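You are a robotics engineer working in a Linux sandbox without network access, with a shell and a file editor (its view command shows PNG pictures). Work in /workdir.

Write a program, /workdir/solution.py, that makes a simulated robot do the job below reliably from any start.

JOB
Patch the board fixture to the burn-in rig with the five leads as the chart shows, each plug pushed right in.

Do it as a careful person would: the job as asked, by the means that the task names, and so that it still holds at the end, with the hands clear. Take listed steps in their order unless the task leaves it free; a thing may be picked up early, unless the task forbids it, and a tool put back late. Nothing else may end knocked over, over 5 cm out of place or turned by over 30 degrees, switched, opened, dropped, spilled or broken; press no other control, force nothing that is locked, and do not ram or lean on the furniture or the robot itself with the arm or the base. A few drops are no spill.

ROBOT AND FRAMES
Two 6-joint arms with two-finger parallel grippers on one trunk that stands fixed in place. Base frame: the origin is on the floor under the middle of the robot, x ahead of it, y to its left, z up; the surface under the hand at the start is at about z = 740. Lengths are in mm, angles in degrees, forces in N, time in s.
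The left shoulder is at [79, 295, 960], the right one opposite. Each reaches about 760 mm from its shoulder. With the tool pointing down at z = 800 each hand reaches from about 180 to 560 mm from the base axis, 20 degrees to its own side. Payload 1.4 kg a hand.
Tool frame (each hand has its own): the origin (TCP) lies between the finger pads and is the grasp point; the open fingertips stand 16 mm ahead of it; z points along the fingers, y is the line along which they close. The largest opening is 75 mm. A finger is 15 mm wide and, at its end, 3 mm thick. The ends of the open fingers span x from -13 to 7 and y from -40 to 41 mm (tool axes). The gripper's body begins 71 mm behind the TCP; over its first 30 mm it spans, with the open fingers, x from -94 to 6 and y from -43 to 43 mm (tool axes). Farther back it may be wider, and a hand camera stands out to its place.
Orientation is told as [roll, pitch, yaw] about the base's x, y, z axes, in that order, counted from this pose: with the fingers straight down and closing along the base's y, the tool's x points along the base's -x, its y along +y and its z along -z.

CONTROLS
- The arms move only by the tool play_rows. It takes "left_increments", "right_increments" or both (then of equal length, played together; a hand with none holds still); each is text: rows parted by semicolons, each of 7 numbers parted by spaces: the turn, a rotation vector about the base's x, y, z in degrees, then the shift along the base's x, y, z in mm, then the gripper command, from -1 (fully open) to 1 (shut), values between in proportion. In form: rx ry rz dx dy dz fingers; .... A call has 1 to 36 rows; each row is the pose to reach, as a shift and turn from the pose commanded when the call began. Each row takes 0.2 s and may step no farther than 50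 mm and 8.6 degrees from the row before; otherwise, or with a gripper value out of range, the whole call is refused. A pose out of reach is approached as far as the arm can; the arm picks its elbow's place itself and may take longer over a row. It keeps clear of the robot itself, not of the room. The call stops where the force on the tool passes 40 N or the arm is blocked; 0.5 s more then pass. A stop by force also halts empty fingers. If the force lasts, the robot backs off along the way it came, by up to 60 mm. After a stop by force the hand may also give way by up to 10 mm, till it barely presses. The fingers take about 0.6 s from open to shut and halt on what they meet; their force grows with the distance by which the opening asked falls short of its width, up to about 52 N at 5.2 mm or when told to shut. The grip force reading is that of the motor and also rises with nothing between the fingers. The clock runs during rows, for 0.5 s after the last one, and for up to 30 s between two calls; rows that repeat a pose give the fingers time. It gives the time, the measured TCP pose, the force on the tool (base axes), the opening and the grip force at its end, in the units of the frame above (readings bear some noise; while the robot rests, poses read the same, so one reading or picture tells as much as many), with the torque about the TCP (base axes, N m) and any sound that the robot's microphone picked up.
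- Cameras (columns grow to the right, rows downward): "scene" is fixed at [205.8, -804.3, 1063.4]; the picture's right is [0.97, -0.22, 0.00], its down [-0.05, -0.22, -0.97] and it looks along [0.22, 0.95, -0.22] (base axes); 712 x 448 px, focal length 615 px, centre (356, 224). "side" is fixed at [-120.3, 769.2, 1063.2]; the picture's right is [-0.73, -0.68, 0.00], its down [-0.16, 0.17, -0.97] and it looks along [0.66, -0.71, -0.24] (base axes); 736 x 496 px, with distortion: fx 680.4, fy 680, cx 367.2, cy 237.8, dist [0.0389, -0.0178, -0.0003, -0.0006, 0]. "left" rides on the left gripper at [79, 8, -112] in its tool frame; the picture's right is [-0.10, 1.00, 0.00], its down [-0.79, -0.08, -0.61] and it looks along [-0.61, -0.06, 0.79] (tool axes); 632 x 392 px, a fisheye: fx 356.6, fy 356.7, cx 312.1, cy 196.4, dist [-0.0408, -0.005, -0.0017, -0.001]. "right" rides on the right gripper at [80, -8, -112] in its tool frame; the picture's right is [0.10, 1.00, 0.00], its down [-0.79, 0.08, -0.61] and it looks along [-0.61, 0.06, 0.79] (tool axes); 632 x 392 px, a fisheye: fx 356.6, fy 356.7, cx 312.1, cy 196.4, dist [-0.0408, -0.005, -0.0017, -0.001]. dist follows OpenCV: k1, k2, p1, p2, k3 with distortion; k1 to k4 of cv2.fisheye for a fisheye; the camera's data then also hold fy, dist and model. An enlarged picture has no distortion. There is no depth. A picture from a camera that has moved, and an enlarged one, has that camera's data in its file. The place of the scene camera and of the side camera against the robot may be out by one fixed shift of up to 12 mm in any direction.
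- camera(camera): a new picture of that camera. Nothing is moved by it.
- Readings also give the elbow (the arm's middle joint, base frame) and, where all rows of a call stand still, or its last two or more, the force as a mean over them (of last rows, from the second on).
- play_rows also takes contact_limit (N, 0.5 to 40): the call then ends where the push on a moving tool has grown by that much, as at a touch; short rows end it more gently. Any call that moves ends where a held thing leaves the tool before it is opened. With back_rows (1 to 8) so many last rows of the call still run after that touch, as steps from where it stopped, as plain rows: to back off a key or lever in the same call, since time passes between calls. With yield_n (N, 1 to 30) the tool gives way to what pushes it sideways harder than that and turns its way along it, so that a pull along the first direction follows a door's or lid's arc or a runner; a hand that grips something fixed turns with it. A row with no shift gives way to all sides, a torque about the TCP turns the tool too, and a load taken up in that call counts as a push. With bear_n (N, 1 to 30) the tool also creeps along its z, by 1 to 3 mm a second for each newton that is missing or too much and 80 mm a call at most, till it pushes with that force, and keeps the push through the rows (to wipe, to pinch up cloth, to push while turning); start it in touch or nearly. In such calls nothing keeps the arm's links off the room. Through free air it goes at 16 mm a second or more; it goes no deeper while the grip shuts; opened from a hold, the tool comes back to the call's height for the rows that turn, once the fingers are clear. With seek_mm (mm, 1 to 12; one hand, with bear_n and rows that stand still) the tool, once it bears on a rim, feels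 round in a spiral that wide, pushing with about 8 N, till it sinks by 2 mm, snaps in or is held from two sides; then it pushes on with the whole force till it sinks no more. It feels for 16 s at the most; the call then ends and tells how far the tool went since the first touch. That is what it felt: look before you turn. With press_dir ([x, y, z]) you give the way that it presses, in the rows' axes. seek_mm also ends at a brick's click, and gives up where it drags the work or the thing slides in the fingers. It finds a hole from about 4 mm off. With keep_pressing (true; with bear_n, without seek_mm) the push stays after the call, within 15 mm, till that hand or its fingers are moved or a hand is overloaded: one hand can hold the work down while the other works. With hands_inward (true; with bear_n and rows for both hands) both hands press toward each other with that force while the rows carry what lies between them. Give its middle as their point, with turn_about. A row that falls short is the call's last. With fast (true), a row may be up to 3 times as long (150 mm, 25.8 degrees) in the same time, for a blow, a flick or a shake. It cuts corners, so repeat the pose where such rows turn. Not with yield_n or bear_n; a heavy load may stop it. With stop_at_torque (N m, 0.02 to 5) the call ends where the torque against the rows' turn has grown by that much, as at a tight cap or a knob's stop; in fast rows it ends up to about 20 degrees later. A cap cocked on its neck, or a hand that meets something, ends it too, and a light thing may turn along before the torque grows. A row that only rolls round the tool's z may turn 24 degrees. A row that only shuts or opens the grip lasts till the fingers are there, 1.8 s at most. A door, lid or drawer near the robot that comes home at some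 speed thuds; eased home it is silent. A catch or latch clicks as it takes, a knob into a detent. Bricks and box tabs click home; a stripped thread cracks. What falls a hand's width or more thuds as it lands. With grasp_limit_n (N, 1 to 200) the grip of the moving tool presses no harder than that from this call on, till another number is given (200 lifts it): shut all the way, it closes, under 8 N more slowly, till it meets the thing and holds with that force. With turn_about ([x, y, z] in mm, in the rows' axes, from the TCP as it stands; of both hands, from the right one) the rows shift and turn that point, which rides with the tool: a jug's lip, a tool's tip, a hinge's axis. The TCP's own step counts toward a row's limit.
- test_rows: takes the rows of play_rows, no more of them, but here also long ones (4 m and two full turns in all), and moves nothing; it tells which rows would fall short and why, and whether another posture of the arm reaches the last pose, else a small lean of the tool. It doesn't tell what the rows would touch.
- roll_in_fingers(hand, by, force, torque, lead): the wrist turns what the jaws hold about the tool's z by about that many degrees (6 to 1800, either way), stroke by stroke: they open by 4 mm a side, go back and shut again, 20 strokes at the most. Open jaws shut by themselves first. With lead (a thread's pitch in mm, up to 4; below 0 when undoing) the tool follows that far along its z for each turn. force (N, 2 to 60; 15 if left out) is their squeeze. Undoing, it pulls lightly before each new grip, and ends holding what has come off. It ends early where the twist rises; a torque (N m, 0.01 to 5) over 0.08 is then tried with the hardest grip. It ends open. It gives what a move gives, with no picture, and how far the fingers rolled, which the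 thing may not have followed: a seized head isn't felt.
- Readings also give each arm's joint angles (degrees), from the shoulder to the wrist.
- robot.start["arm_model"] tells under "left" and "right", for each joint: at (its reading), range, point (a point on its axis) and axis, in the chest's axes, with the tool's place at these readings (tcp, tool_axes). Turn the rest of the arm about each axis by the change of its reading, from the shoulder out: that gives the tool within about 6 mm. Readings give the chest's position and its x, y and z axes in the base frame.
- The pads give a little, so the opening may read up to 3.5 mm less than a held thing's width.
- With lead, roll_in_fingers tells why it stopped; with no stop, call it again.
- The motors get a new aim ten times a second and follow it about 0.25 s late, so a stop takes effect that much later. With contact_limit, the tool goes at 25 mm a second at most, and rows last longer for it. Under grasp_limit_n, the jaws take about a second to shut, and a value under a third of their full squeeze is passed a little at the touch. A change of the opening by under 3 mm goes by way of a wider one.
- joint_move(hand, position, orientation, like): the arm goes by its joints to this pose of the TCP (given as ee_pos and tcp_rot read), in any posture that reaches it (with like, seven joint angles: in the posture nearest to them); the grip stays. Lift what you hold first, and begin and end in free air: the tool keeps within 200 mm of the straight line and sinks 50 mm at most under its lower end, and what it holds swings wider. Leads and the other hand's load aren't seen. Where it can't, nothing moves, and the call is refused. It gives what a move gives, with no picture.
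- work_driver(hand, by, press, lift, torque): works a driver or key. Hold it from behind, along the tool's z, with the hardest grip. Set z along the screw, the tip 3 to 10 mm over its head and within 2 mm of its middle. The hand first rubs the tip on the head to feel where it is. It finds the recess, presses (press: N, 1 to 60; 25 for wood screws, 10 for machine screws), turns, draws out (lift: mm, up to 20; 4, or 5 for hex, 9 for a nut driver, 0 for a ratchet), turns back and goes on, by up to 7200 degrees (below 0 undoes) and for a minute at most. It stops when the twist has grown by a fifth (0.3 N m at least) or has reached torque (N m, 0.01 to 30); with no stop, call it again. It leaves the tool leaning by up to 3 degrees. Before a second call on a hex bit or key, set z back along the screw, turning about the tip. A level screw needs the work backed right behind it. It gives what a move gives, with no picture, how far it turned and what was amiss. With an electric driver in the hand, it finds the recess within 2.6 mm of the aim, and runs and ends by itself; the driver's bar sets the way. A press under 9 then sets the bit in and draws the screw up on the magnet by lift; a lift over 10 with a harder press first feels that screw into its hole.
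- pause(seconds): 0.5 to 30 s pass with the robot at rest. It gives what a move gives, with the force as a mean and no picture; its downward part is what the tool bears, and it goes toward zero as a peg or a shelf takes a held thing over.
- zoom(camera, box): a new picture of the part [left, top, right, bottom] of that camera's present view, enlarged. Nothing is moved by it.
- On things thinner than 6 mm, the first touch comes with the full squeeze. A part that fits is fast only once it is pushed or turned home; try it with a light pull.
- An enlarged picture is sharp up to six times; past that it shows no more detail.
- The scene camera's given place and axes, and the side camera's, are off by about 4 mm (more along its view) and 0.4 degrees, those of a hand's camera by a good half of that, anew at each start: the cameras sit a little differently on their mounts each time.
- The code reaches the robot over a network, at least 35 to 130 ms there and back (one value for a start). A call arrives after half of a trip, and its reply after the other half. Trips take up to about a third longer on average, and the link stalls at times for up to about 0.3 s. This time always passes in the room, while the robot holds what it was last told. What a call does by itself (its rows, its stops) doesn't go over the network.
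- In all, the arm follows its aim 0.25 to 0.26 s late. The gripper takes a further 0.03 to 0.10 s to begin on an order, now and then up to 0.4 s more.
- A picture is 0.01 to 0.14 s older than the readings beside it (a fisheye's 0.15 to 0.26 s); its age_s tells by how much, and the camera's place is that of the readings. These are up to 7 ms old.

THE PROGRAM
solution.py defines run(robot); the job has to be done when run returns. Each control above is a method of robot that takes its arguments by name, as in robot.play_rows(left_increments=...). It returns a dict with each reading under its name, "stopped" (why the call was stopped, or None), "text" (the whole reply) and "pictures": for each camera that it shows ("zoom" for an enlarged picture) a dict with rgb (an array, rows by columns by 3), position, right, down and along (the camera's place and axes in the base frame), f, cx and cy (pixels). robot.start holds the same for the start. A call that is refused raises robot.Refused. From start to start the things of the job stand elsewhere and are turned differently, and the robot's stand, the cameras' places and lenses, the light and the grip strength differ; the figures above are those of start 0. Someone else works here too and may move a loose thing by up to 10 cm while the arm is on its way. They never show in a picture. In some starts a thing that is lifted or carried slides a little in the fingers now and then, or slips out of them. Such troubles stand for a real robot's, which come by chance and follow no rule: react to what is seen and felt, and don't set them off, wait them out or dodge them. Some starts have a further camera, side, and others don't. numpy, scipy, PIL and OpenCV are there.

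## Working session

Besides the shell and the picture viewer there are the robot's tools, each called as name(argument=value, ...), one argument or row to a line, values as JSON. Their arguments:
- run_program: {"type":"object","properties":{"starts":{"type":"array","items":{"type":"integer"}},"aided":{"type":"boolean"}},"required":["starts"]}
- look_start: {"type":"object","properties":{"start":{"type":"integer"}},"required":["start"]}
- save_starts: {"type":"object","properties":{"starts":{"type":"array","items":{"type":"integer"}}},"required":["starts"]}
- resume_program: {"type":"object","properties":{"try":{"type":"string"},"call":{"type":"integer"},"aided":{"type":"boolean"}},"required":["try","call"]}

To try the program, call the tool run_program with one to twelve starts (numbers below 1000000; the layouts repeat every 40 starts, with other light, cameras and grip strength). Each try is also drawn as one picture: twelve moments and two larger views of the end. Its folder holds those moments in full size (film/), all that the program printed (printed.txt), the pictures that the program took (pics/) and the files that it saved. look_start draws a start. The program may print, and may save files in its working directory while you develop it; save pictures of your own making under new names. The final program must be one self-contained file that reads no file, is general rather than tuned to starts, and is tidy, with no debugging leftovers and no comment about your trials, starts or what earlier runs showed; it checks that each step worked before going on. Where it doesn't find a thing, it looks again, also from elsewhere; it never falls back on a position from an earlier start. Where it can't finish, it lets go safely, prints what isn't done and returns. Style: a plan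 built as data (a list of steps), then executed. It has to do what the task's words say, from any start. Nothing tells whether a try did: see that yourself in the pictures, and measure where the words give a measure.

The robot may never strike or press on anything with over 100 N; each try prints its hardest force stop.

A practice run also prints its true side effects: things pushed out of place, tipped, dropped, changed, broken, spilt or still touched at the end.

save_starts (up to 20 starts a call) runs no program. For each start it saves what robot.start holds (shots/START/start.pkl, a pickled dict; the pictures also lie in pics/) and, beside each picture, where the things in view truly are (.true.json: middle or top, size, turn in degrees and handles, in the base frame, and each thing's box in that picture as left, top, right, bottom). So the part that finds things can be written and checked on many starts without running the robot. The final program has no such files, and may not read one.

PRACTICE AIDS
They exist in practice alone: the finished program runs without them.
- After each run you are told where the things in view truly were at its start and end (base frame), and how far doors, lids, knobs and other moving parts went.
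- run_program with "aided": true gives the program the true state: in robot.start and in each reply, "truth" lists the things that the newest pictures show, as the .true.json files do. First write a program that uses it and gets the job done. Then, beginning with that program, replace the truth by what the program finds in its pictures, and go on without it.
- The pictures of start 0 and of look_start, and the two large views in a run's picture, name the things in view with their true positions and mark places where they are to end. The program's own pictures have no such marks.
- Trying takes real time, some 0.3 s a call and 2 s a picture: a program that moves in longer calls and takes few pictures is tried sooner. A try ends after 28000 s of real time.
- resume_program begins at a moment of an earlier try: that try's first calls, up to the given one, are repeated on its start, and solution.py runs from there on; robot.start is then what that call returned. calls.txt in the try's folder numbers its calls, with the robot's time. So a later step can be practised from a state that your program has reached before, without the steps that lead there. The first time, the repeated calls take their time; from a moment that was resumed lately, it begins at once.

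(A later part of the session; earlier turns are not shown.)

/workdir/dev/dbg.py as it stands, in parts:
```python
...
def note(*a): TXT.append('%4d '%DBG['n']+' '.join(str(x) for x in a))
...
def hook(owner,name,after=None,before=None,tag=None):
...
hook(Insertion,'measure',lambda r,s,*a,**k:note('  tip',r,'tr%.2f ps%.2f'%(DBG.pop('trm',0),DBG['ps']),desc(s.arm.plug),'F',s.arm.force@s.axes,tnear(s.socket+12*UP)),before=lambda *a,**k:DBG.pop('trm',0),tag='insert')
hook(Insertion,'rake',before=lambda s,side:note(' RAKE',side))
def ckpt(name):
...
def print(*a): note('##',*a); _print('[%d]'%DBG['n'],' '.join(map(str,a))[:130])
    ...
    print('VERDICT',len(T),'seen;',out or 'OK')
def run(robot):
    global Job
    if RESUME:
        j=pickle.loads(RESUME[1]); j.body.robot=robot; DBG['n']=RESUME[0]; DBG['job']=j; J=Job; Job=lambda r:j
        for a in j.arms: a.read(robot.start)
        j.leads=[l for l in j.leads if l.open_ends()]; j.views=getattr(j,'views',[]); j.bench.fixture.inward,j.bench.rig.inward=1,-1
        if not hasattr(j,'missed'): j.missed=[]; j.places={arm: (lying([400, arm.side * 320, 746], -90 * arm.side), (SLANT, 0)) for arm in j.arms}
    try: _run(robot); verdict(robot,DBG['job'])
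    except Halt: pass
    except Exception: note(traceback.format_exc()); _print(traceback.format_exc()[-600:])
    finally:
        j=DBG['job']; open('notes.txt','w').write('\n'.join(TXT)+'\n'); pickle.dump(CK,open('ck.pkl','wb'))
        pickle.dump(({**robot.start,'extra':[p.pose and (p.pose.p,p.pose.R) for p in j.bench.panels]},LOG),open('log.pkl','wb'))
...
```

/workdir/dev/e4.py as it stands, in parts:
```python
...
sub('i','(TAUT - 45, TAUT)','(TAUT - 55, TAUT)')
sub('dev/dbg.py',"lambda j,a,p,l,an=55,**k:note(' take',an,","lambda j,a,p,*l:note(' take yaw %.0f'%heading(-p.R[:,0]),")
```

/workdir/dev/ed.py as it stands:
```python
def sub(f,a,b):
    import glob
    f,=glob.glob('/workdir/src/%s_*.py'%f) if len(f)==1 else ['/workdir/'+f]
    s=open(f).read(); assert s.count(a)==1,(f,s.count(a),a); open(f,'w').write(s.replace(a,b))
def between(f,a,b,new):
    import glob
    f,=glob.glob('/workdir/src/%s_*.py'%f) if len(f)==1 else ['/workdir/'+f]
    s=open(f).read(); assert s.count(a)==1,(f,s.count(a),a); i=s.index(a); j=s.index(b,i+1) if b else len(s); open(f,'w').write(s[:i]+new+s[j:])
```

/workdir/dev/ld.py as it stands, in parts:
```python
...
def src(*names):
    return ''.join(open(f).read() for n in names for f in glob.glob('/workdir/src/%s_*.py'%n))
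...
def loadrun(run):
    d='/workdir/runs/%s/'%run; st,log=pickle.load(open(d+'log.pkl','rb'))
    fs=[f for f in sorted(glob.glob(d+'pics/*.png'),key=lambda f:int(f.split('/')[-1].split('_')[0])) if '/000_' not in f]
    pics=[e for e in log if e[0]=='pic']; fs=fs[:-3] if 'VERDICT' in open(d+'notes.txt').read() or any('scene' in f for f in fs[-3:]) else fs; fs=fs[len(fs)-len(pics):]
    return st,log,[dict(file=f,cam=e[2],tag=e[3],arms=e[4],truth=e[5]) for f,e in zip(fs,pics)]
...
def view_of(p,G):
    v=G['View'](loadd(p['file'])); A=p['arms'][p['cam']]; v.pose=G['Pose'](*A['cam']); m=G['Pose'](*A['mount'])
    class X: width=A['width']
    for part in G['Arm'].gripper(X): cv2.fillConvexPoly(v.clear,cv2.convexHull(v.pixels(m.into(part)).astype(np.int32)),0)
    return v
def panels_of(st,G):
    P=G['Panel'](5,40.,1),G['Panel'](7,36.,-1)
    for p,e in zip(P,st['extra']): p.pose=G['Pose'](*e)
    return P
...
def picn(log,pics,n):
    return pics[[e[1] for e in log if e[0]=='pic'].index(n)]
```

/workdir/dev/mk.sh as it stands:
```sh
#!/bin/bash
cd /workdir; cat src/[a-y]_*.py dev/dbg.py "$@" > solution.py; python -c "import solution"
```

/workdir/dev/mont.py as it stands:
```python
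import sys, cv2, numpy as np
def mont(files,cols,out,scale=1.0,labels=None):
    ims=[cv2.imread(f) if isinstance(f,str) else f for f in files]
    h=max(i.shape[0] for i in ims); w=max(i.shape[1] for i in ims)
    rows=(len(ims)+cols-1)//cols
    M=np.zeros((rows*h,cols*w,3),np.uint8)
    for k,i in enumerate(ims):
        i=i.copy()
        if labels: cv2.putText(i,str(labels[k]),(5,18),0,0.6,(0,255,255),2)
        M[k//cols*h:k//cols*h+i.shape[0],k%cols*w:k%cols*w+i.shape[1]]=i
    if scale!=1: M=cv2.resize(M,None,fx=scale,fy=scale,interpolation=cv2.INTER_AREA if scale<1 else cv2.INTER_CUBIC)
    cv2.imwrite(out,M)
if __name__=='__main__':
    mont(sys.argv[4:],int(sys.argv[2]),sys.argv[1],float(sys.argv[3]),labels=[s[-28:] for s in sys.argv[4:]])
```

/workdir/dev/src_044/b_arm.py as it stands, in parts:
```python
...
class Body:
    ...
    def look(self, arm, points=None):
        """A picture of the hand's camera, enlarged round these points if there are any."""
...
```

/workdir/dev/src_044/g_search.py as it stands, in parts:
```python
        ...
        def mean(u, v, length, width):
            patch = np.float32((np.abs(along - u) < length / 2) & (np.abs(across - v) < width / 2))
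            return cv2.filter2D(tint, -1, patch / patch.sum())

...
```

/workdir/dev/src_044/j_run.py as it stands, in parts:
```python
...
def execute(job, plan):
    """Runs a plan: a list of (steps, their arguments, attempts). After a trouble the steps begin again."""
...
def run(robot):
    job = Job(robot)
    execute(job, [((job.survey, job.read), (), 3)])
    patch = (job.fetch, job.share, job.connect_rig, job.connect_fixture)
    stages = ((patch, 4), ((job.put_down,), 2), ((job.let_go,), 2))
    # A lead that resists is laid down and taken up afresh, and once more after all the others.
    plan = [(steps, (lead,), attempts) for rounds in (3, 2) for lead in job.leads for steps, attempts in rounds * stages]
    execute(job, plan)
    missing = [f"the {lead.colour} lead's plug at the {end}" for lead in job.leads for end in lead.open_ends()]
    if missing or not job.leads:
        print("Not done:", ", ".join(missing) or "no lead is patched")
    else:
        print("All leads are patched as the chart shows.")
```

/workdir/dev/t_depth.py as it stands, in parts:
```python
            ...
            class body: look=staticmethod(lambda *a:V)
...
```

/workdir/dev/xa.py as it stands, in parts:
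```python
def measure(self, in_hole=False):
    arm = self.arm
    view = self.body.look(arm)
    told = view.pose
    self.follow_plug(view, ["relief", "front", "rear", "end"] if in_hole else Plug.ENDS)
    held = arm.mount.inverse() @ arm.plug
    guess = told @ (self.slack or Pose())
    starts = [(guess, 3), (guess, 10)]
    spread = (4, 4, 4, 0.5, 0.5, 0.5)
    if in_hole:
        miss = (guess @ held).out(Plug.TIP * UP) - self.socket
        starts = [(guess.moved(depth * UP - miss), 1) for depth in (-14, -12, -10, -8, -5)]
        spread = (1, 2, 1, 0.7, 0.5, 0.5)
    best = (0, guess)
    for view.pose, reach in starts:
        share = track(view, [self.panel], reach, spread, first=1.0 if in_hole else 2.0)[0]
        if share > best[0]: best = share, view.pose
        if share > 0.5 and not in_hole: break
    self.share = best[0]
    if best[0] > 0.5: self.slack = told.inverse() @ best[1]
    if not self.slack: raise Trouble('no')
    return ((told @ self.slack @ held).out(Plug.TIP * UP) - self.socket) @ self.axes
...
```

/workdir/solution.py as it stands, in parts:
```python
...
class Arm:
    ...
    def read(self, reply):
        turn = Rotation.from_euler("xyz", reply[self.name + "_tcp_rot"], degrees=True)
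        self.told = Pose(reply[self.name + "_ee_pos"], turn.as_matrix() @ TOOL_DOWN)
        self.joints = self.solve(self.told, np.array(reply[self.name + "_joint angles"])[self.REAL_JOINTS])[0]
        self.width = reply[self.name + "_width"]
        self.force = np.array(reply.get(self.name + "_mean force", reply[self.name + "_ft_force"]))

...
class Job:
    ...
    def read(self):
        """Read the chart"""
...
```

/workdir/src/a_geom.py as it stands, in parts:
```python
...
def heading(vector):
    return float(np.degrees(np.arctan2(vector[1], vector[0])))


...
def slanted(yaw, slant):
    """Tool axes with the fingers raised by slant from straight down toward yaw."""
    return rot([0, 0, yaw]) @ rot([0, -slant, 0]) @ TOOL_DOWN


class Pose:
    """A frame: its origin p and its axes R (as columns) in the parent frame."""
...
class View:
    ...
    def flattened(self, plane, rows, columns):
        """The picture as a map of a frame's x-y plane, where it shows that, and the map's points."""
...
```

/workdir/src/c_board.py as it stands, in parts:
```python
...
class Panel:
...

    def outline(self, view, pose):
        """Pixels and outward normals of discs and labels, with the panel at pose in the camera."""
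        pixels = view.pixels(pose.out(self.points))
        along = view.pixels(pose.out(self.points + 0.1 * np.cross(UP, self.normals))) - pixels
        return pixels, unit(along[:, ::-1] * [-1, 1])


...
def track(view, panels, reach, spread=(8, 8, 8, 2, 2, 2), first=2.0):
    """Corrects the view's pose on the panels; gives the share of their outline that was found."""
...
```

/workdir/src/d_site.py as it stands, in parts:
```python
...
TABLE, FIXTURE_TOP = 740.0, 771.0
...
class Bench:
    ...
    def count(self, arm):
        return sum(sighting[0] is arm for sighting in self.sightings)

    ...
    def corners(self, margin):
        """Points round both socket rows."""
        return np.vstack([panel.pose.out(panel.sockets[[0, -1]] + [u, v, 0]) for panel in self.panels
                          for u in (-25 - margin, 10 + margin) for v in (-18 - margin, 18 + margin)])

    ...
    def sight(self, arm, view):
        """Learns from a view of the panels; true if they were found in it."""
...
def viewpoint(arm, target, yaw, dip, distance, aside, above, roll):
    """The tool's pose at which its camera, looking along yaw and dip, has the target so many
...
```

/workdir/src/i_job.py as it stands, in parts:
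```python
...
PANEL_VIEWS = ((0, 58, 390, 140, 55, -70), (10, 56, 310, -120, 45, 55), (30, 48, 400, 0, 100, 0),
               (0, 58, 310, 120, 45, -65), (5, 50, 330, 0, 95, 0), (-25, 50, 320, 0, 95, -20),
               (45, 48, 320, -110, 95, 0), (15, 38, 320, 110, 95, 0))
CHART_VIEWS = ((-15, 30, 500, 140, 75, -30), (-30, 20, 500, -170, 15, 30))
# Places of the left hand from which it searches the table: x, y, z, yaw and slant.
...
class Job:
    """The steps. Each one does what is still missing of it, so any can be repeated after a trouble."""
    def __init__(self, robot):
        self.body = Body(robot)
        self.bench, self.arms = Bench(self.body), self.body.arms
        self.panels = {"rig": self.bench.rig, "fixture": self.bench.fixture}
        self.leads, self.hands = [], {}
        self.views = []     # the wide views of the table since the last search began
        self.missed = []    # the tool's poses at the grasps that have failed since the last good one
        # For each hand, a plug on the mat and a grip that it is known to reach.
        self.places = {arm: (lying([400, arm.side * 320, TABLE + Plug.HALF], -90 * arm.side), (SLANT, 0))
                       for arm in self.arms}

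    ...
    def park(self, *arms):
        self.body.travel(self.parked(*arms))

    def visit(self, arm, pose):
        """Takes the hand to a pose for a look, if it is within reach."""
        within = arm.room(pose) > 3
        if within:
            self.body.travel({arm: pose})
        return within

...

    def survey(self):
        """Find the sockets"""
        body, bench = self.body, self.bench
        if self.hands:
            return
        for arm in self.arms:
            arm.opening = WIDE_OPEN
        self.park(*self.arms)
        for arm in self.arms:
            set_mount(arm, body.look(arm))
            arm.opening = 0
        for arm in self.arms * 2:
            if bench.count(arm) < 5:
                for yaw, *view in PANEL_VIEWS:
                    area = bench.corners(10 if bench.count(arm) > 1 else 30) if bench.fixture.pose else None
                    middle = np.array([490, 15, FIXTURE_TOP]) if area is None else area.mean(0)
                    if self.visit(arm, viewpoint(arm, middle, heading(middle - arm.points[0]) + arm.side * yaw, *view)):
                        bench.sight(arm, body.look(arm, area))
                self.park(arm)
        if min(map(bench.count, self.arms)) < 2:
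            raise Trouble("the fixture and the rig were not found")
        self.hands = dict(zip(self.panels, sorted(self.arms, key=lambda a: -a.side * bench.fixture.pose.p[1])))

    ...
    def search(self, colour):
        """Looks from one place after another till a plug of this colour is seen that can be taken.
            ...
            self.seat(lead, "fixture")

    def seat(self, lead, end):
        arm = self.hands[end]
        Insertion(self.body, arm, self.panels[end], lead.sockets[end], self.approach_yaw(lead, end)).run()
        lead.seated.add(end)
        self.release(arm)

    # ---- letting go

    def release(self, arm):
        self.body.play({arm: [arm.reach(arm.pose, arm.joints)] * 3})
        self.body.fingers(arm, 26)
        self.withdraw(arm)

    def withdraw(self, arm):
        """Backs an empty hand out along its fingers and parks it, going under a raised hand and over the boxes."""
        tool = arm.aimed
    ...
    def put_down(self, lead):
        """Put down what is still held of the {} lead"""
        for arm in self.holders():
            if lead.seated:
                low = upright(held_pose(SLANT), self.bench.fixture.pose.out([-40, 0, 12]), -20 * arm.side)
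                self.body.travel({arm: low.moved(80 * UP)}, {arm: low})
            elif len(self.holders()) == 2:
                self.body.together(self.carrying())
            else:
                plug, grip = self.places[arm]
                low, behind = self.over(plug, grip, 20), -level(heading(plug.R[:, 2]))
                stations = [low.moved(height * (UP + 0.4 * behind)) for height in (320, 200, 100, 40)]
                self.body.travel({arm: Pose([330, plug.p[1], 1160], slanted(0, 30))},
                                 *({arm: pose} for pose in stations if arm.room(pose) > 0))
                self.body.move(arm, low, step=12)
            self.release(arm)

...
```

```bash
cd /workdir/dev; python - <<'E'
from ed import *
sub('i','Pose([330, plug.p[1], 1160], slanted(0, 30))','Pose([330, plug.p[1], 1160], slanted(0, 50))')
sub('i','''            if bench.count(arm) < 5:
                for yaw, *view in PANEL_VIEWS:
                    area = bench.corners(10 if bench.count(arm) > 1 else 30) if bench.fixture.pose else None
                    middle = np.array([490, 15, FIXTURE_TOP]) if area is None else area.mean(0)
                    if self.visit(arm, viewpoint(arm, middle, heading(middle - arm.points[0]) + arm.side * yaw, *view)):
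                        bench.sight(arm, body.look(arm, area))
                self.park(arm)
''','''            if bench.count(arm) < 5:
                for view in self.panel_views(arm, PANEL_VIEWS):
                    bench.sight(arm, view)
''')
sub('i','''    def survey(self):''','''    def panel_views(self, arm, viewpoints):
        """Pictures of the panels from those of the viewpoints that the hand reaches."""
        bench = self.bench
        for yaw, *view in viewpoints:
            area = bench.corners(10 if bench.count(arm) > 1 else 30) if bench.fixture.pose else None
            middle = np.array([490, 15, FIXTURE_TOP]) if area is None else area.mean(0)
            if self.visit(arm, viewpoint(arm, middle, heading(middle - arm.points[0]) + arm.side * yaw, *view)):
                yield self.body.look(arm, area)
        self.park(arm)

    def survey(self):''')
sub('i','''CHART_VIEWS = (''','''HIGH_VIEWS = PANEL_VIEWS[0:3:2]     # these keep clear of seated leads
CHART_VIEWS = (''')
sub('i','''    # ---- letting go
''','''    def inspect(self):
        """Check that no plug has come out again"""
        bare = {end: np.zeros(panel.count) for end, panel in self.panels.items()}
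        for arm in self.arms:
            arm.opening = 0
            for view in self.panel_views(arm, HIGH_VIEWS):
                if track(view, self.bench.panels, 10)[0] > 0.35:
                    for end, panel in self.panels.items():
                        bare[end] += panel.bareness(view) > 0.8
        for lead in self.leads:
            lead.seated = {end for end in lead.seated if bare[end][lead.sockets[end]] < 2}

    # ---- letting go
''')
sub('c','''    def outline(self, view, pose):
        """Pixels and outward normals of discs''','''    def bareness(self, view):
        """How well each socket matches the looks of an empty one: a dark disc with a bright ring round the hole."""
        steps = np.arange(-10, 10.1, 0.5)
        radii = np.hypot(*np.meshgrid(steps, steps))
        empty = cv2.GaussianBlur(np.float32((radii > self.DISC) | (np.abs(radii - self.RING) < 0.5)), (0, 0), 1.2)
        images = (view.flattened(self.pose @ Pose(socket), steps, steps)[0].mean(-1) for socket in self.sockets)
        return np.array([np.corrcoef(image[radii < 10], empty[radii < 10])[0, 1] for image in images])

    def outline(self, view, pose):
        """Pixels and outward normals of discs''')
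E
cat > t1.py <<'E'
from ld import *
G={}; exec(src('a','b','c','d','e','f','g','h'),G); globals().update(G)
ims=[]
for run in ('044_start43','044_start47','044_start8','044_start49'):
    st,log,pics=loadrun(run); P=panels_of(st,G); S=[e[1] for e in log if e[0]=='pic' and e[3]=='survey'][2:16]
    Q=[e[1] for e in log if e[0]=='pic' and e[3]=='search']
    for n in S[:3]+S[-7:-4]+Q[-14:]:
        p=picn(log,pics,n); v=view_of(p,G)
        track(v,P,14,first=5.); sh,_=track(v,P,2)
        if sh>0.3: print(run,n,p['cam'][0],p['tag'],'%.2f'%sh,P[0].bareness(v),P[1].bareness(v))
E
python t1.py 2>&1 | grep -v -i "warn\|stddev"
```

```text
044_start43 5 l survey 0.90 [0.93 0.93 0.93 0.94 0.94] [0.93 0.94 0.95 0.95 0.96 0.97 0.96]
044_start43 7 l survey 1.00 [0.99 0.99 0.99 0.99 0.99] [0.94 0.95 0.94 0.94 0.95 0.95 0.94]
044_start43 9 l survey 1.00 [0.99 0.99 0.99 0.99 0.99] [0.92 0.92 0.92 0.54 0.94 0.94 0.93]
044_start43 22 r survey 0.88 [0.97 0.98 0.98 0.97 0.95] [0.92 0.93 0.94 0.94 0.95 0.96 0.95]
044_start43 24 r survey 0.88 [0.94 0.95 0.95 0.94 0.92] [0.91 0.92 0.93 0.93 0.95 0.94 0.94]
044_start47 5 l survey 0.98 [0.95 0.96 0.96 0.97 0.98] [0.95 0.97 0.97 0.97 0.98 0.98 0.98]
044_start47 7 l survey 1.00 [0.99 0.99 0.99 0.99 0.99] [0.65 0.94 0.94 0.93 0.94 0.94 0.93]
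044_start47 9 l survey 1.00 [0.99 0.99 0.99 0.99 0.99] [0.9  0.91 0.92 0.39 0.93 0.92 0.91]
044_start47 20 r survey 1.00 [0.97 0.97 0.98 0.98 0.98] [0.9  0.92 0.93 0.93 0.95 0.96 0.96]
044_start47 22 r survey 1.00 [0.96 0.96 0.97 0.97 0.97] [0.89 0.9  0.91 0.91 0.92 0.93 0.92]
044_start47 24 r survey 1.00 [0.96 0.96 0.96 0.97 0.97] [0.88 0.89 0.9  0.89 0.58 0.91 0.9 ]
044_start47 38 l search 0.99 [-0.01  0.04  0.06  0.97  0.97] [0.17 0.14 0.2  0.72 0.99 0.98 0.98]
044_start47 43 r search 1.00 [ 0.98  0.61  0.13 -0.09 -0.38] [0.98 0.98 0.94 0.19 0.08 0.05 0.09]
044_start47 116 l search 0.99 [-0.05 -0.1  -0.06  0.97  0.97] [0.14 0.12 0.2  0.73 0.98 0.98 0.98]
044_start47 191 l search 0.95 [0.04 0.14 0.06 0.43 0.97] [0.14 0.1  0.15 0.7  0.98 0.99 0.98]
044_start47 194 l search 1.00 [-0.31  0.24 -0.25 -0.22  0.37] [-0.26  0.04  0.2   0.09 -0.19  0.32  0.99]
044_start47 262 l search 0.96 [-0.03 -0.07 -0.08  0.5   0.97] [-0.01 -0.05  0.03  0.59  0.98  0.98  0.98]
044_start47 266 l search 1.00 [-0.16 -0.26 -0.22 -0.2   0.95] [-0.2  -0.18  0.    0.33  0.03 -0.28 -0.14]
044_start47 336 l search 0.94 [0.1  0.28 0.2  0.43 0.97] [0.23 0.18 0.21 0.48 0.76 0.98 0.98]
044_start47 338 r search 0.81 [ 0.59  0.25  0.29  0.08 -0.44] [-0.36  0.98 -0.24 -0.3  -0.33 -0.32 -0.33]
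044_start8 5 l survey 0.69 [0.89 0.93 0.87 0.6  0.44] [0.92 0.95 0.94 0.95 0.96 0.95 0.01]
044_start8 7 l survey 1.00 [0.99 0.99 0.99 0.99 0.99] [0.94 0.93 0.94 0.94 0.94 0.94 0.93]
044_start8 9 l survey 1.00 [0.99 0.99 0.99 0.99 0.99] [0.92 0.91 0.91 0.82 0.92 0.93 0.91]
044_start8 22 r survey 1.00 [0.96 0.97 0.97 0.97 0.98] [0.9  0.91 0.91 0.92 0.93 0.93 0.93]
044_start8 24 r survey 1.00 [0.97 0.97 0.97 0.97 0.97] [0.89 0.89 0.89 0.9  0.92 0.91 0.91]
044_start8 117 l search 0.96 [0.2  0.42 0.96 0.96 0.97] [0.48 0.47 0.05 0.8  0.98 0.98 0.98]
044_start8 119 r search 0.90 [0.98 0.5  0.38 0.28 0.22] [-0.3   0.98  0.98 -0.13  0.12  0.29  0.17]
044_start8 121 l search 1.00 [-0.49 -0.28 -0.03  0.23  0.44] [0.34 0.38 0.31 0.23 0.25 0.8  0.98]
044_start8 246 l search 0.91 [0.28 0.03 0.96 0.62 0.96] [-0.16 -0.2  -0.22  0.73  0.97  0.98  0.97]
044_start8 319 l search 0.88 [0.13 0.19 0.94 0.66 0.96] [-0.09 -0.12 -0.08 -0.07  0.97  0.98  0.97]
044_start8 342 l search 0.88 [-0.01  0.02  0.95  0.64  0.96] [-0.11 -0.15 -0.05 -0.09  0.98  0.98  0.97]
044_start8 346 l search 1.00 [-0.29 -0.11  0.39 -0.21  0.17] [ 0.04 -0.01 -0.33 -0.04  0.13  0.98  0.98]
044_start8 421 l search 0.86 [0.36 0.36 0.62 0.56 0.97] [-0.11 -0.12 -0.14 -0.09  0.69  0.97  0.98]
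044_start8 423 r search 0.78 [0.69 0.35 0.31 0.34 0.35] [-0.32  0.98  0.3  -0.21 -0.15  0.14  0.43]
044_start49 7 l survey 0.99 [0.96 0.97 0.98 0.98 0.98] [-0.19  0.91  0.96  0.97  0.97  0.98  0.98]
044_start49 22 r survey 1.00 [0.99 0.99 0.99 0.99 0.99] [0.92 0.93 0.93 0.94 0.95 0.94 0.95]
044_start49 24 r survey 1.00 [0.99 0.99 0.99 0.99 0.99] [0.91 0.92 0.91 0.37 0.93 0.93 0.93]
044_start49 142 l search 0.89 [-0.36 -0.32 -0.12 -0.04  0.08] [0.35 0.47 0.26 0.13 0.14 0.24 0.63]
044_start49 217 l search 0.94 [-0.29  0.11  0.27  0.35  0.2 ] [0.05 0.2  0.32 0.37 0.38 0.37 0.64]
044_start49 302 l search 0.84 [-0.35 -0.06  0.07  0.41  0.32] [0.27 0.31 0.29 0.26 0.25 0.29 0.54]
044_start49 304 r search 0.94 [0.97 0.95 0.58 0.97 0.04] [0.98 0.98 0.98 0.98 0.74 0.34 0.42]
044_start49 307 r search 0.93 [0.98 0.97 0.58 0.79 0.2 ] [0.97 0.44 0.51 0.97 0.69 0.98 0.74]
044_start49 496 l search 0.86 [-0.37 -0.33 -0.02  0.29  0.23] [0.21 0.4  0.27 0.14 0.13 0.23 0.6 ]
044_start49 500 l search 0.90 [0.1  0.06 0.32 0.33 0.14] [-0.18 -0.31  0.11  0.35 -0.23 -0.36  0.74]
044_start49 571 l search 0.92 [-0.14  0.24  0.3   0.12  0.06] [ 0.27 -0.05  0.01  0.22  0.3   0.31  0.61]
044_start49 574 r search 0.86 [0.66 0.96 0.96 0.47 0.11] [ 0.98  0.98 -0.03  0.15  0.61  0.72  0.07]
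044_start49 581 r search 0.89 [ 0.64  0.5  -0.01 -0.48 -0.16] [ 0.98  0.98  0.06 -0.27 -0.25 -0.18 -0.18]
044_start49 585 r search 0.93 [ 0.62 -0.39  0.34 -0.4   0.31] [ 0.98  0.98  0.19  0.54  0.21  0.04 -0.11]
```

```bash
cd /workdir/dev; python - <<'E'
from ed import *
sub('i','''        bare = {end: np.zeros(panel.count) for end, panel in self.panels.items()}
''','''        if self.inspected:
            return
        bare = {end: np.zeros(panel.count) for end, panel in self.panels.items()}
''')
sub('i','[0] > 0.35:','[0] > 0.5:')
sub('i','panel.bareness(view) > 0.8\n','panel.bareness(view) > 0.85\n')
sub('i','''if bare[end][lead.sockets[end]] < 2}
''','''if bare[end][lead.sockets[end]] < 2}
        self.inspected = True
''')
sub('i','''        lead.seated.add(end)
''','''        lead.seated.add(end)
        self.inspected = False
''')
sub('i','''        self.leads, self.hands = [], {}
''','''        self.leads, self.hands = [], {}
        self.inspected = True   # whether the sockets have been looked over since the last plug went in
''')
between('j','def run(robot):','    missing =','''def patching_plan(job):
    """A lead that resists is laid down and taken up afresh, and once more after all the others."""
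    patch, plan = (job.fetch, job.share, job.connect_rig, job.connect_fixture), []
    for rounds in (3, 2):
        for lead in job.leads:
            plan += rounds * [(patch, (lead,), 4), ((job.put_down,), (lead,), 2), ((job.let_go,), (lead,), 2)]
        plan.append(((job.inspect,), (), 2))
    return plan


def run(robot):
    job = Job(robot)
    execute(job, [((job.survey, job.read), (), 3)])
    execute(job, patching_plan(job))
''')
sub('dev/dbg.py','''hook(Insertion,'rake',''','''hook(Job,'inspect',tag='inspect')
hook(Panel,'bareness',lambda r,*a:note(' bare tr%.2f'%DBG['tr'],(r*100).astype(int)))
hook(Insertion,'rake',''')
sub('dev/dbg.py','''        if not hasattr(j,'missed')''','''        j.inspected=False
        if not hasattr(j,'missed')''')
E
cat > t1.py <<'E'
from ld import *
import re
rows=[]
for f in sorted(glob.glob('../runs/03[3-9]*/notes.txt')+glob.glob('../runs/04*/notes.txt')):
    cur=[]
    for l in open(f):
        if ' tip ' in l:
            m=re.search(r'ps\S+ \[(.*?)\] a(-?\d+)',l); p=np.array(m[1].split(),float); a=np.radians(float(m[2])); d=np.array([6,0,16])-p
            cur.append((d[0]*np.cos(a)-d[2]*np.sin(a),d[0]*np.sin(a)+d[2]*np.cos(a),np.degrees(a)))
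        elif re.search('CONNECT|FETCH|##',l) and cur:
            rows.append((*cur[0],len(cur),'##' in l,f[8:19])); cur=[]
R=np.array([r[:5] for r in rows]); print(len(R),np.percentile(R[:,0],[0,1,5,50,95,99,100]),np.percentile(R[:,1],[0,1,5,50,95,99,100]))
for r in rows:
    if abs(r[0]-3)>4.5 or r[1]<0 or r[4] or r[3]>12: print(np.array(r[:4]),r[4:])
E
python t1.py
```

```text
186 [-2.57 -1.05  0.57  3.65  9.07 12.16 12.55] [-5.64 -3.39  2.3   5.43  8.16  9.55 10.21]
[ 8.5   5.16 55.    5.  ] (False, '036_start0/')
[ 3.12  5.5  55.    5.  ] (True, '036_start0/')
[10.7   4.24 56.    4.  ] (False, '036_start10')
[12.14  9.32 55.    5.  ] (False, '036_start10')
[ 8.73  7.07 55.    5.  ] (True, '036_start10')
[ 3.27  4.31 56.    5.  ] (True, '036_start14')
[11.49  4.04 55.    5.  ] (False, '036_start26')
[ 8.68  3.58 49.    6.  ] (False, '036_start26')
[ 7.76  0.93 57.    5.  ] (False, '036_start26')
[11.16  7.57 55.    5.  ] (False, '036_start26')
[ 3.2   3.73 54.    5.  ] (True, '036_start26')
[ 4.59  4.11 55.   10.  ] (True, '036_start3/')
[ 5.89  4.05 55.   11.  ] (True, '036_start3/')
[ 7.82  4.9  55.   11.  ] (False, '036_start3/')
[ 5.57  5.86 55.   10.  ] (True, '036_start3/')
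[ 7.58  6.59 56.   11.  ] (True, '036_start3/')
[ 7.61 -3.15 57.   11.  ] (False, '036_start3/')
[12.06  4.5  55.    4.  ] (False, '036_start3/')
[ 6.5   7.54 55.    5.  ] (True, '036_start3/')
[ 7.01  7.91 55.   11.  ] (True, '036_start6/')
[ 8.95  8.3  61.    5.  ] (True, '036_start6/')
[-0.06  4.8  55.    6.  ] (True, '036_start6/')
[ 0.52  3.18 55.   10.  ] (True, '039_start15')
[ 0.8   3.23 55.    9.  ] (True, '039_start15')
[ 2.46  4.38 55.    9.  ] (True, '039_start15')
[ 3.79  5.77 55.    6.  ] (True, '039_start40')
[ 8.15  4.67 55.    5.  ] (False, '039_start50')
[11.13 10.21 54.    6.  ] (False, '039_start50')
[ 7.14  5.5  55.    5.  ] (True, '039_start50')
[ 9.11  6.56 55.    5.  ] (False, '039_start54')
[ 2.13  5.83 55.    5.  ] (True, '039_start54')
[ 8.77  0.48 56.    5.  ] (False, '039_start66')
[ 3.66  9.51 53.    5.  ] (True, '039_start66')
[ 2.89  6.18 54.   10.  ] (True, '039_start8/')
[ 2.95  6.27 54.    9.  ] (True, '039_start8/')
[ 8.09  5.45 55.    5.  ] (False, '039_start8/')
[ 3.74  5.68 55.    5.  ] (True, '039_start8/')
[ 2.75  6.16 54.   30.  ] (True, '040_start8/')
[ 2.67  6.22 54.   20.  ] (True, '041_start8/')
[ 0.74  3.15 55.    6.  ] (True, '042_start15')
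[ 9.88  1.38 55.    5.  ] (False, '044_start15')
[ 8.76  4.22 56.    5.  ] (False, '044_start15')
[ 1.    4.92 55.    6.  ] (True, '044_start15')
[ 5.63  6.05 54.    5.  ] (True, '044_start40')
[-2.57  6.44 55.    5.  ] (False, '044_start47')
[ 2.87  3.37 56.    6.  ] (True, '044_start47')
[12.23 -4.75 56.   37.  ] (True, '044_start49')
[12.55 -5.64 48.    6.  ] (False, '044_start49')
[ 2.23  5.28 55.    5.  ] (True, '044_start49')
[ 4.62  6.33 48.   18.  ] (False, '044_start8/')
[ 2.07  5.75 55.   13.  ] (False, '044_start8/')
[ 8.21  1.09 55.    6.  ] (False, '044_start8/')
[ 3.39  6.41 55.    5.  ] (True, '044_start8/')
```

```bash
cd /workdir; dev/mk.sh; python -m pyflakes solution.py 2>/dev/null | head -5; python -c "import ast;ast.parse(open('solution.py').read())"
```

```text
(no output)
```

run_program(
  starts=[43,49,62,84,48],
  aided=true,
)

```text
start 43: the program ran to its end; ended at 1999 s after 727 calls; force stops 0; side effects: none; picture: runs/048_start43/film.png
truly, at the start (base frame, mm): red lead middle [370.0, -271.0, 743.0]; red plug middle [424.0, -182.0, 746.0], turned -58.0 degrees; red plug middle [382.0, -168.0, 746.0], turned -51.0 degrees; black lead middle [664.0, 386.0, 743.0]; black plug middle [715.0, 296.0, 746.0], turned -76.0 degrees; black plug middle [673.0, 282.0, 746.0], turned -67.0 degrees; yellow lead middle [429.0, 406.0, 745.0]; yellow plug middle [408.0, 304.0, 746.0], turned -115.0 degrees; yellow plug middle [368.0, 323.0, 746.0], turned -115.0 degrees; blue lead middle [432.0, 387.0, 744.0]; blue plug middle [498.0, 308.0, 746.0], turned -175.0 degrees; blue plug middle [459.0, 288.0, 746.0], turned 165.0 degrees; white lead middle [585.0, -255.0, 743.0]; white plug middle [556.0, -155.0,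 746.0], turned -30.0 degrees; white plug middle [517.0, -176.0, 746.0], turned -26.0 degrees
truly, at the end (base frame, mm): red lead middle [502.0, 199.0, 817.0]; red plug middle [453.0, 150.0, 784.0], turned 21.0 degrees; red plug middle [555.0, 178.0, 808.0], turned -42.0 degrees; black lead middle [534.0, 41.0, 851.0]; black plug middle [453.0, 70.0, 784.0], turned -159.0 degrees; black plug middle [555.0, 106.0, 808.0], turned 141.0 degrees; yellow lead middle [500.0, 23.0, 837.0]; yellow plug middle [453.0, 110.0, 784.0], turned -161.0 degrees; yellow plug middle [555.0, 34.0, 808.0], turned 132.0 degrees; blue lead middle [539.0, -2.0, 842.0]; blue plug middle [453.0, -10.0, 784.0], turned -160.0 degrees; blue plug middle [555.0, 70.0, 811.0], turned 16.0 degrees; white lead middle [523.0, 40.0, 823.0]; white plug middle [453.0, 30.0, 784.0], turned 22.0 degrees; white plug middle [555.0, -38.0, 809.0], turned -49.0 degrees
[403] Plug the blue lead into the rig: the plug did not go in
[467] Plug the blue lead into the rig: the plug did not go in
[724] All leads are patched as the chart shows.
[724] VERDICT 10 seen; ['blu r3 [555.  70. 811.] t1']

start 49: the program ran to its end; ended at 1447 s after 548 calls; force stops 0; side effects: none; picture: runs/048_start49/film.png
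truly, at the start (base frame, mm): red lead middle [412.0, -466.0, 743.0]; red plug middle [443.0, -367.0, 746.0], turned -44.0 degrees; red plug middle [400.0, -363.0, 746.0], turned -37.0 degrees; black lead middle [527.0, 256.0, 743.0]; black plug middle [536.0, 152.0, 746.0], turned -101.0 degrees; black plug middle [493.0, 158.0, 746.0], turned -91.0 degrees; yellow lead middle [358.0, 199.0, 743.0]; yellow plug middle [377.0, 98.0, 746.0], turned -67.0 degrees; yellow plug middle [333.0, 99.0, 746.0], turned -95.0 degrees; blue lead middle [432.0, 228.0, 743.0]; blue plug middle [452.0, 126.0, 746.0], turned -84.0 degrees; blue plug middle [408.0, 127.0, 746.0], turned -118.0 degrees; white lead middle [434.0, -340.0, 743.0]; white plug middle [416.0, -237.0, 746.0], turned -36.0 degrees; white plug middle [375.0, -254.0, 746.0], turned -32.0 degrees; patch chart middle [714.0, -189.0, 873.0], turned -88.0 degrees
truly, at the end (base frame, mm): red lead middle [448.0, 50.0, 875.0]; red plug middle [505.0, 28.0, 808.0], turned 47.0 degrees; red plug middle [403.0, 0.0, 784.0], turned -21.0 degrees; black lead middle [456.0, -58.0, 888.0]; black plug middle [505.0, -44.0, 808.0], turned -134.0 degrees; black plug middle [403.0, -80.0, 784.0], turned 160.0 degrees; yellow lead middle [437.0, -81.0, 814.0]; yellow plug middle [403.0, -40.0, 784.0], turned -112.0 degrees; yellow plug middle [505.0, -116.0, 808.0], turned -132.0 degrees; blue lead middle [478.0, -149.0, 840.0]; blue plug middle [505.0, -80.0, 808.0], turned -135.0 degrees; blue plug middle [403.0, -160.0, 784.0], turned 160.0 degrees; white lead middle [490.0, -111.0, 842.0]; white plug middle [403.0, -120.0, 784.0], turned -21.0 degrees; white plug middle [505.0, -188.0, 808.0], turned 45.0 degrees
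[344] Plug the yellow lead into the rig: the left hand lost its plug
[545] All leads are patched as the chart shows.
[545] VERDICT 10 seen; OK

start 62: the program ran to its end; ended at 1093 s after 436 calls; force stops 0; side effects: none; picture: runs/048_start62/film.png
truly, at the start (base frame, mm): red lead middle [371.0, -277.0, 743.0]; red plug middle [339.0, -178.0, 746.0], turned -9.0 degrees; red plug middle [301.0, -200.0, 746.0], turned -2.0 degrees; black lead middle [565.0, 366.0, 743.0]; black plug middle [581.0, 263.0, 746.0], turned -97.0 degrees; black plug middle [537.0, 266.0, 746.0], turned -88.0 degrees; yellow lead middle [306.0, 375.0, 743.0]; yellow plug middle [375.0, 298.0, 746.0], turned -36.0 degrees; yellow plug middle [337.0, 277.0, 746.0], turned -64.0 degrees; blue lead middle [410.0, 314.0, 743.0]; blue plug middle [437.0, 215.0, 746.0], turned -75.0 degrees; blue plug middle [393.0, 211.0, 746.0], turned -88.0 degrees; white lead middle [549.0, -330.0, 743.0]; white plug middle [520.0, -231.0, 746.0], turned -30.0 degrees; white plug middle [481.0, -252.0, 746.0], turned -26.0 degrees
truly, at the end (base frame, mm): red lead middle [470.0, 91.0, 882.0]; red plug middle [505.0, 128.0, 808.0], turned -46.0 degrees; red plug middle [403.0, 100.0, 784.0], turned 21.0 degrees; black lead middle [473.0, -4.0, 869.0]; black plug middle [403.0, 20.0, 784.0], turned -159.0 degrees; black plug middle [505.0, 56.0, 808.0], turned 136.0 degrees; yellow lead middle [446.0, -24.0, 856.0]; yellow plug middle [505.0, -16.0, 808.0], turned 134.0 degrees; yellow plug middle [403.0, 60.0, 784.0], turned -128.0 degrees; blue lead middle [469.0, -52.0, 878.0]; blue plug middle [505.0, 20.0, 808.0], turned 135.0 degrees; blue plug middle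 [403.0, -60.0, 784.0], turned -159.0 degrees; white lead middle [453.0, -68.0, 882.0]; white plug middle [505.0, -88.0, 808.0], turned -46.0 degrees; white plug middle [403.0, -20.0, 784.0], turned 20.0 degrees
[433] All leads are patched as the chart shows.
[433] VERDICT 10 seen; OK

start 84: the program ran to its end; ended at 1129 s after 440 calls; force stops 0; side effects: none; picture: runs/048_start84/film.png
truly, at the start (base frame, mm): red lead middle [403.0, -152.0, 743.0]; red plug middle [392.0, -48.0, 746.0], turned 30.0 degrees; red plug middle [351.0, -63.0, 746.0], turned 0.0 degrees; black lead middle [538.0, 463.0, 743.0]; black plug middle [553.0, 361.0, 746.0], turned -97.0 degrees; black plug middle [509.0, 364.0, 746.0], turned -88.0 degrees; yellow lead middle [293.0, 459.0, 744.0]; yellow plug middle [343.0, 368.0, 746.0], turned -74.0 degrees; yellow plug middle [299.0, 356.0, 746.0], turned -162.0 degrees; blue lead middle [347.0, 386.0, 743.0]; blue plug middle [413.0, 306.0, 746.0], turned 93.0 degrees; blue plug middle [373.0, 286.0, 746.0], turned 122.0 degrees; white lead middle [475.0, -229.0, 743.0]; white plug middle [476.0, -125.0, 746.0], turned -47.0 degrees; white plug middle [433.0, -134.0, 746.0], turned -51.0 degrees
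truly, at the end (base frame, mm): red lead middle [469.0, 187.0, 879.0]; red plug middle [505.0, 228.0, 808.0], turned -44.0 degrees; red plug middle [403.0, 200.0, 784.0], turned 21.0 degrees; black lead middle [472.0, 99.0, 873.0]; black plug middle [403.0, 120.0, 784.0], turned -159.0 degrees; black plug middle [505.0, 156.0, 808.0], turned 136.0 degrees; yellow lead middle [445.0, 76.0, 854.0]; yellow plug middle [505.0, 84.0, 808.0], turned 135.0 degrees; yellow plug middle [403.0, 160.0, 784.0], turned -133.0 degrees; blue lead middle [463.0, 53.0, 881.0]; blue plug middle [505.0, 120.0, 808.0], turned 135.0 degrees; blue plug middle [403.0, 40.0, 784.0], turned -138.0 degrees; white lead middle [452.0, 28.0, 881.0]; white plug middle [505.0, 12.0, 808.0], turned -47.0 degrees; white plug middle [403.0, 80.0, 784.0], turned 20.0 degrees
[437] All leads are patched as the chart shows.
[437] VERDICT 10 seen; OK

start 48: the program ran to its end; ended at 1140 s after 451 calls; force stops 0; side effects: none; picture: runs/048_start48/film.png
truly, at the start (base frame, mm): red lead middle [457.0, -336.0, 743.0]; red plug middle [472.0, -233.0, 746.0], turned -35.0 degrees; red plug middle [429.0, -236.0, 746.0], turned -28.0 degrees; black lead middle [667.0, 357.0, 743.0]; black plug middle [642.0, 254.0, 746.0], turned -156.0 degrees; black plug middle [606.0, 278.0, 746.0], turned -115.0 degrees; yellow lead middle [341.0, 340.0, 743.0]; yellow plug middle [397.0, 253.0, 746.0], turned -45.0 degrees; yellow plug middle [356.0, 238.0, 746.0], turned -73.0 degrees; blue lead middle [475.0, 340.0, 743.0]; blue plug middle [481.0, 237.0, 746.0], turned -92.0 degrees; blue plug middle [438.0, 243.0, 746.0], turned -126.0 degrees; white lead middle [546.0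, -316.0, 743.0]; white plug middle [584.0, -220.0, 746.0], turned -68.0 degrees; white plug middle [540.0, -213.0, 746.0], turned -64.0 degrees
truly, at the end (base frame, mm): red lead middle [520.0, 91.0, 881.0]; red plug middle [555.0, 128.0, 808.0], turned -44.0 degrees; red plug middle [453.0, 100.0, 784.0], turned 20.0 degrees; black lead middle [538.0, -6.0, 846.0]; black plug middle [453.0, 20.0, 784.0], turned -157.0 degrees; black plug middle [555.0, 56.0, 808.0], turned 136.0 degrees; yellow lead middle [496.0, 3.0, 880.0]; yellow plug middle [555.0, -16.0, 808.0], turned 135.0 degrees; yellow plug middle [453.0, 60.0, 784.0], turned -130.0 degrees; blue lead middle [542.0, -61.0, 841.0]; blue plug middle [453.0, -60.0, 784.0], turned -160.0 degrees; blue plug middle [555.0, 20.0, 808.0], turned 136.0 degrees; white lead middle [506.0, -61.0, 885.0]; white plug middle [555.0, -88.0, 808.0], turned -45.0 degrees; white plug middle [453.0, -20.0, 784.0], turned 20.0 degrees
[448] All leads are patched as the chart shows.
[448] VERDICT 10 seen; OK
```

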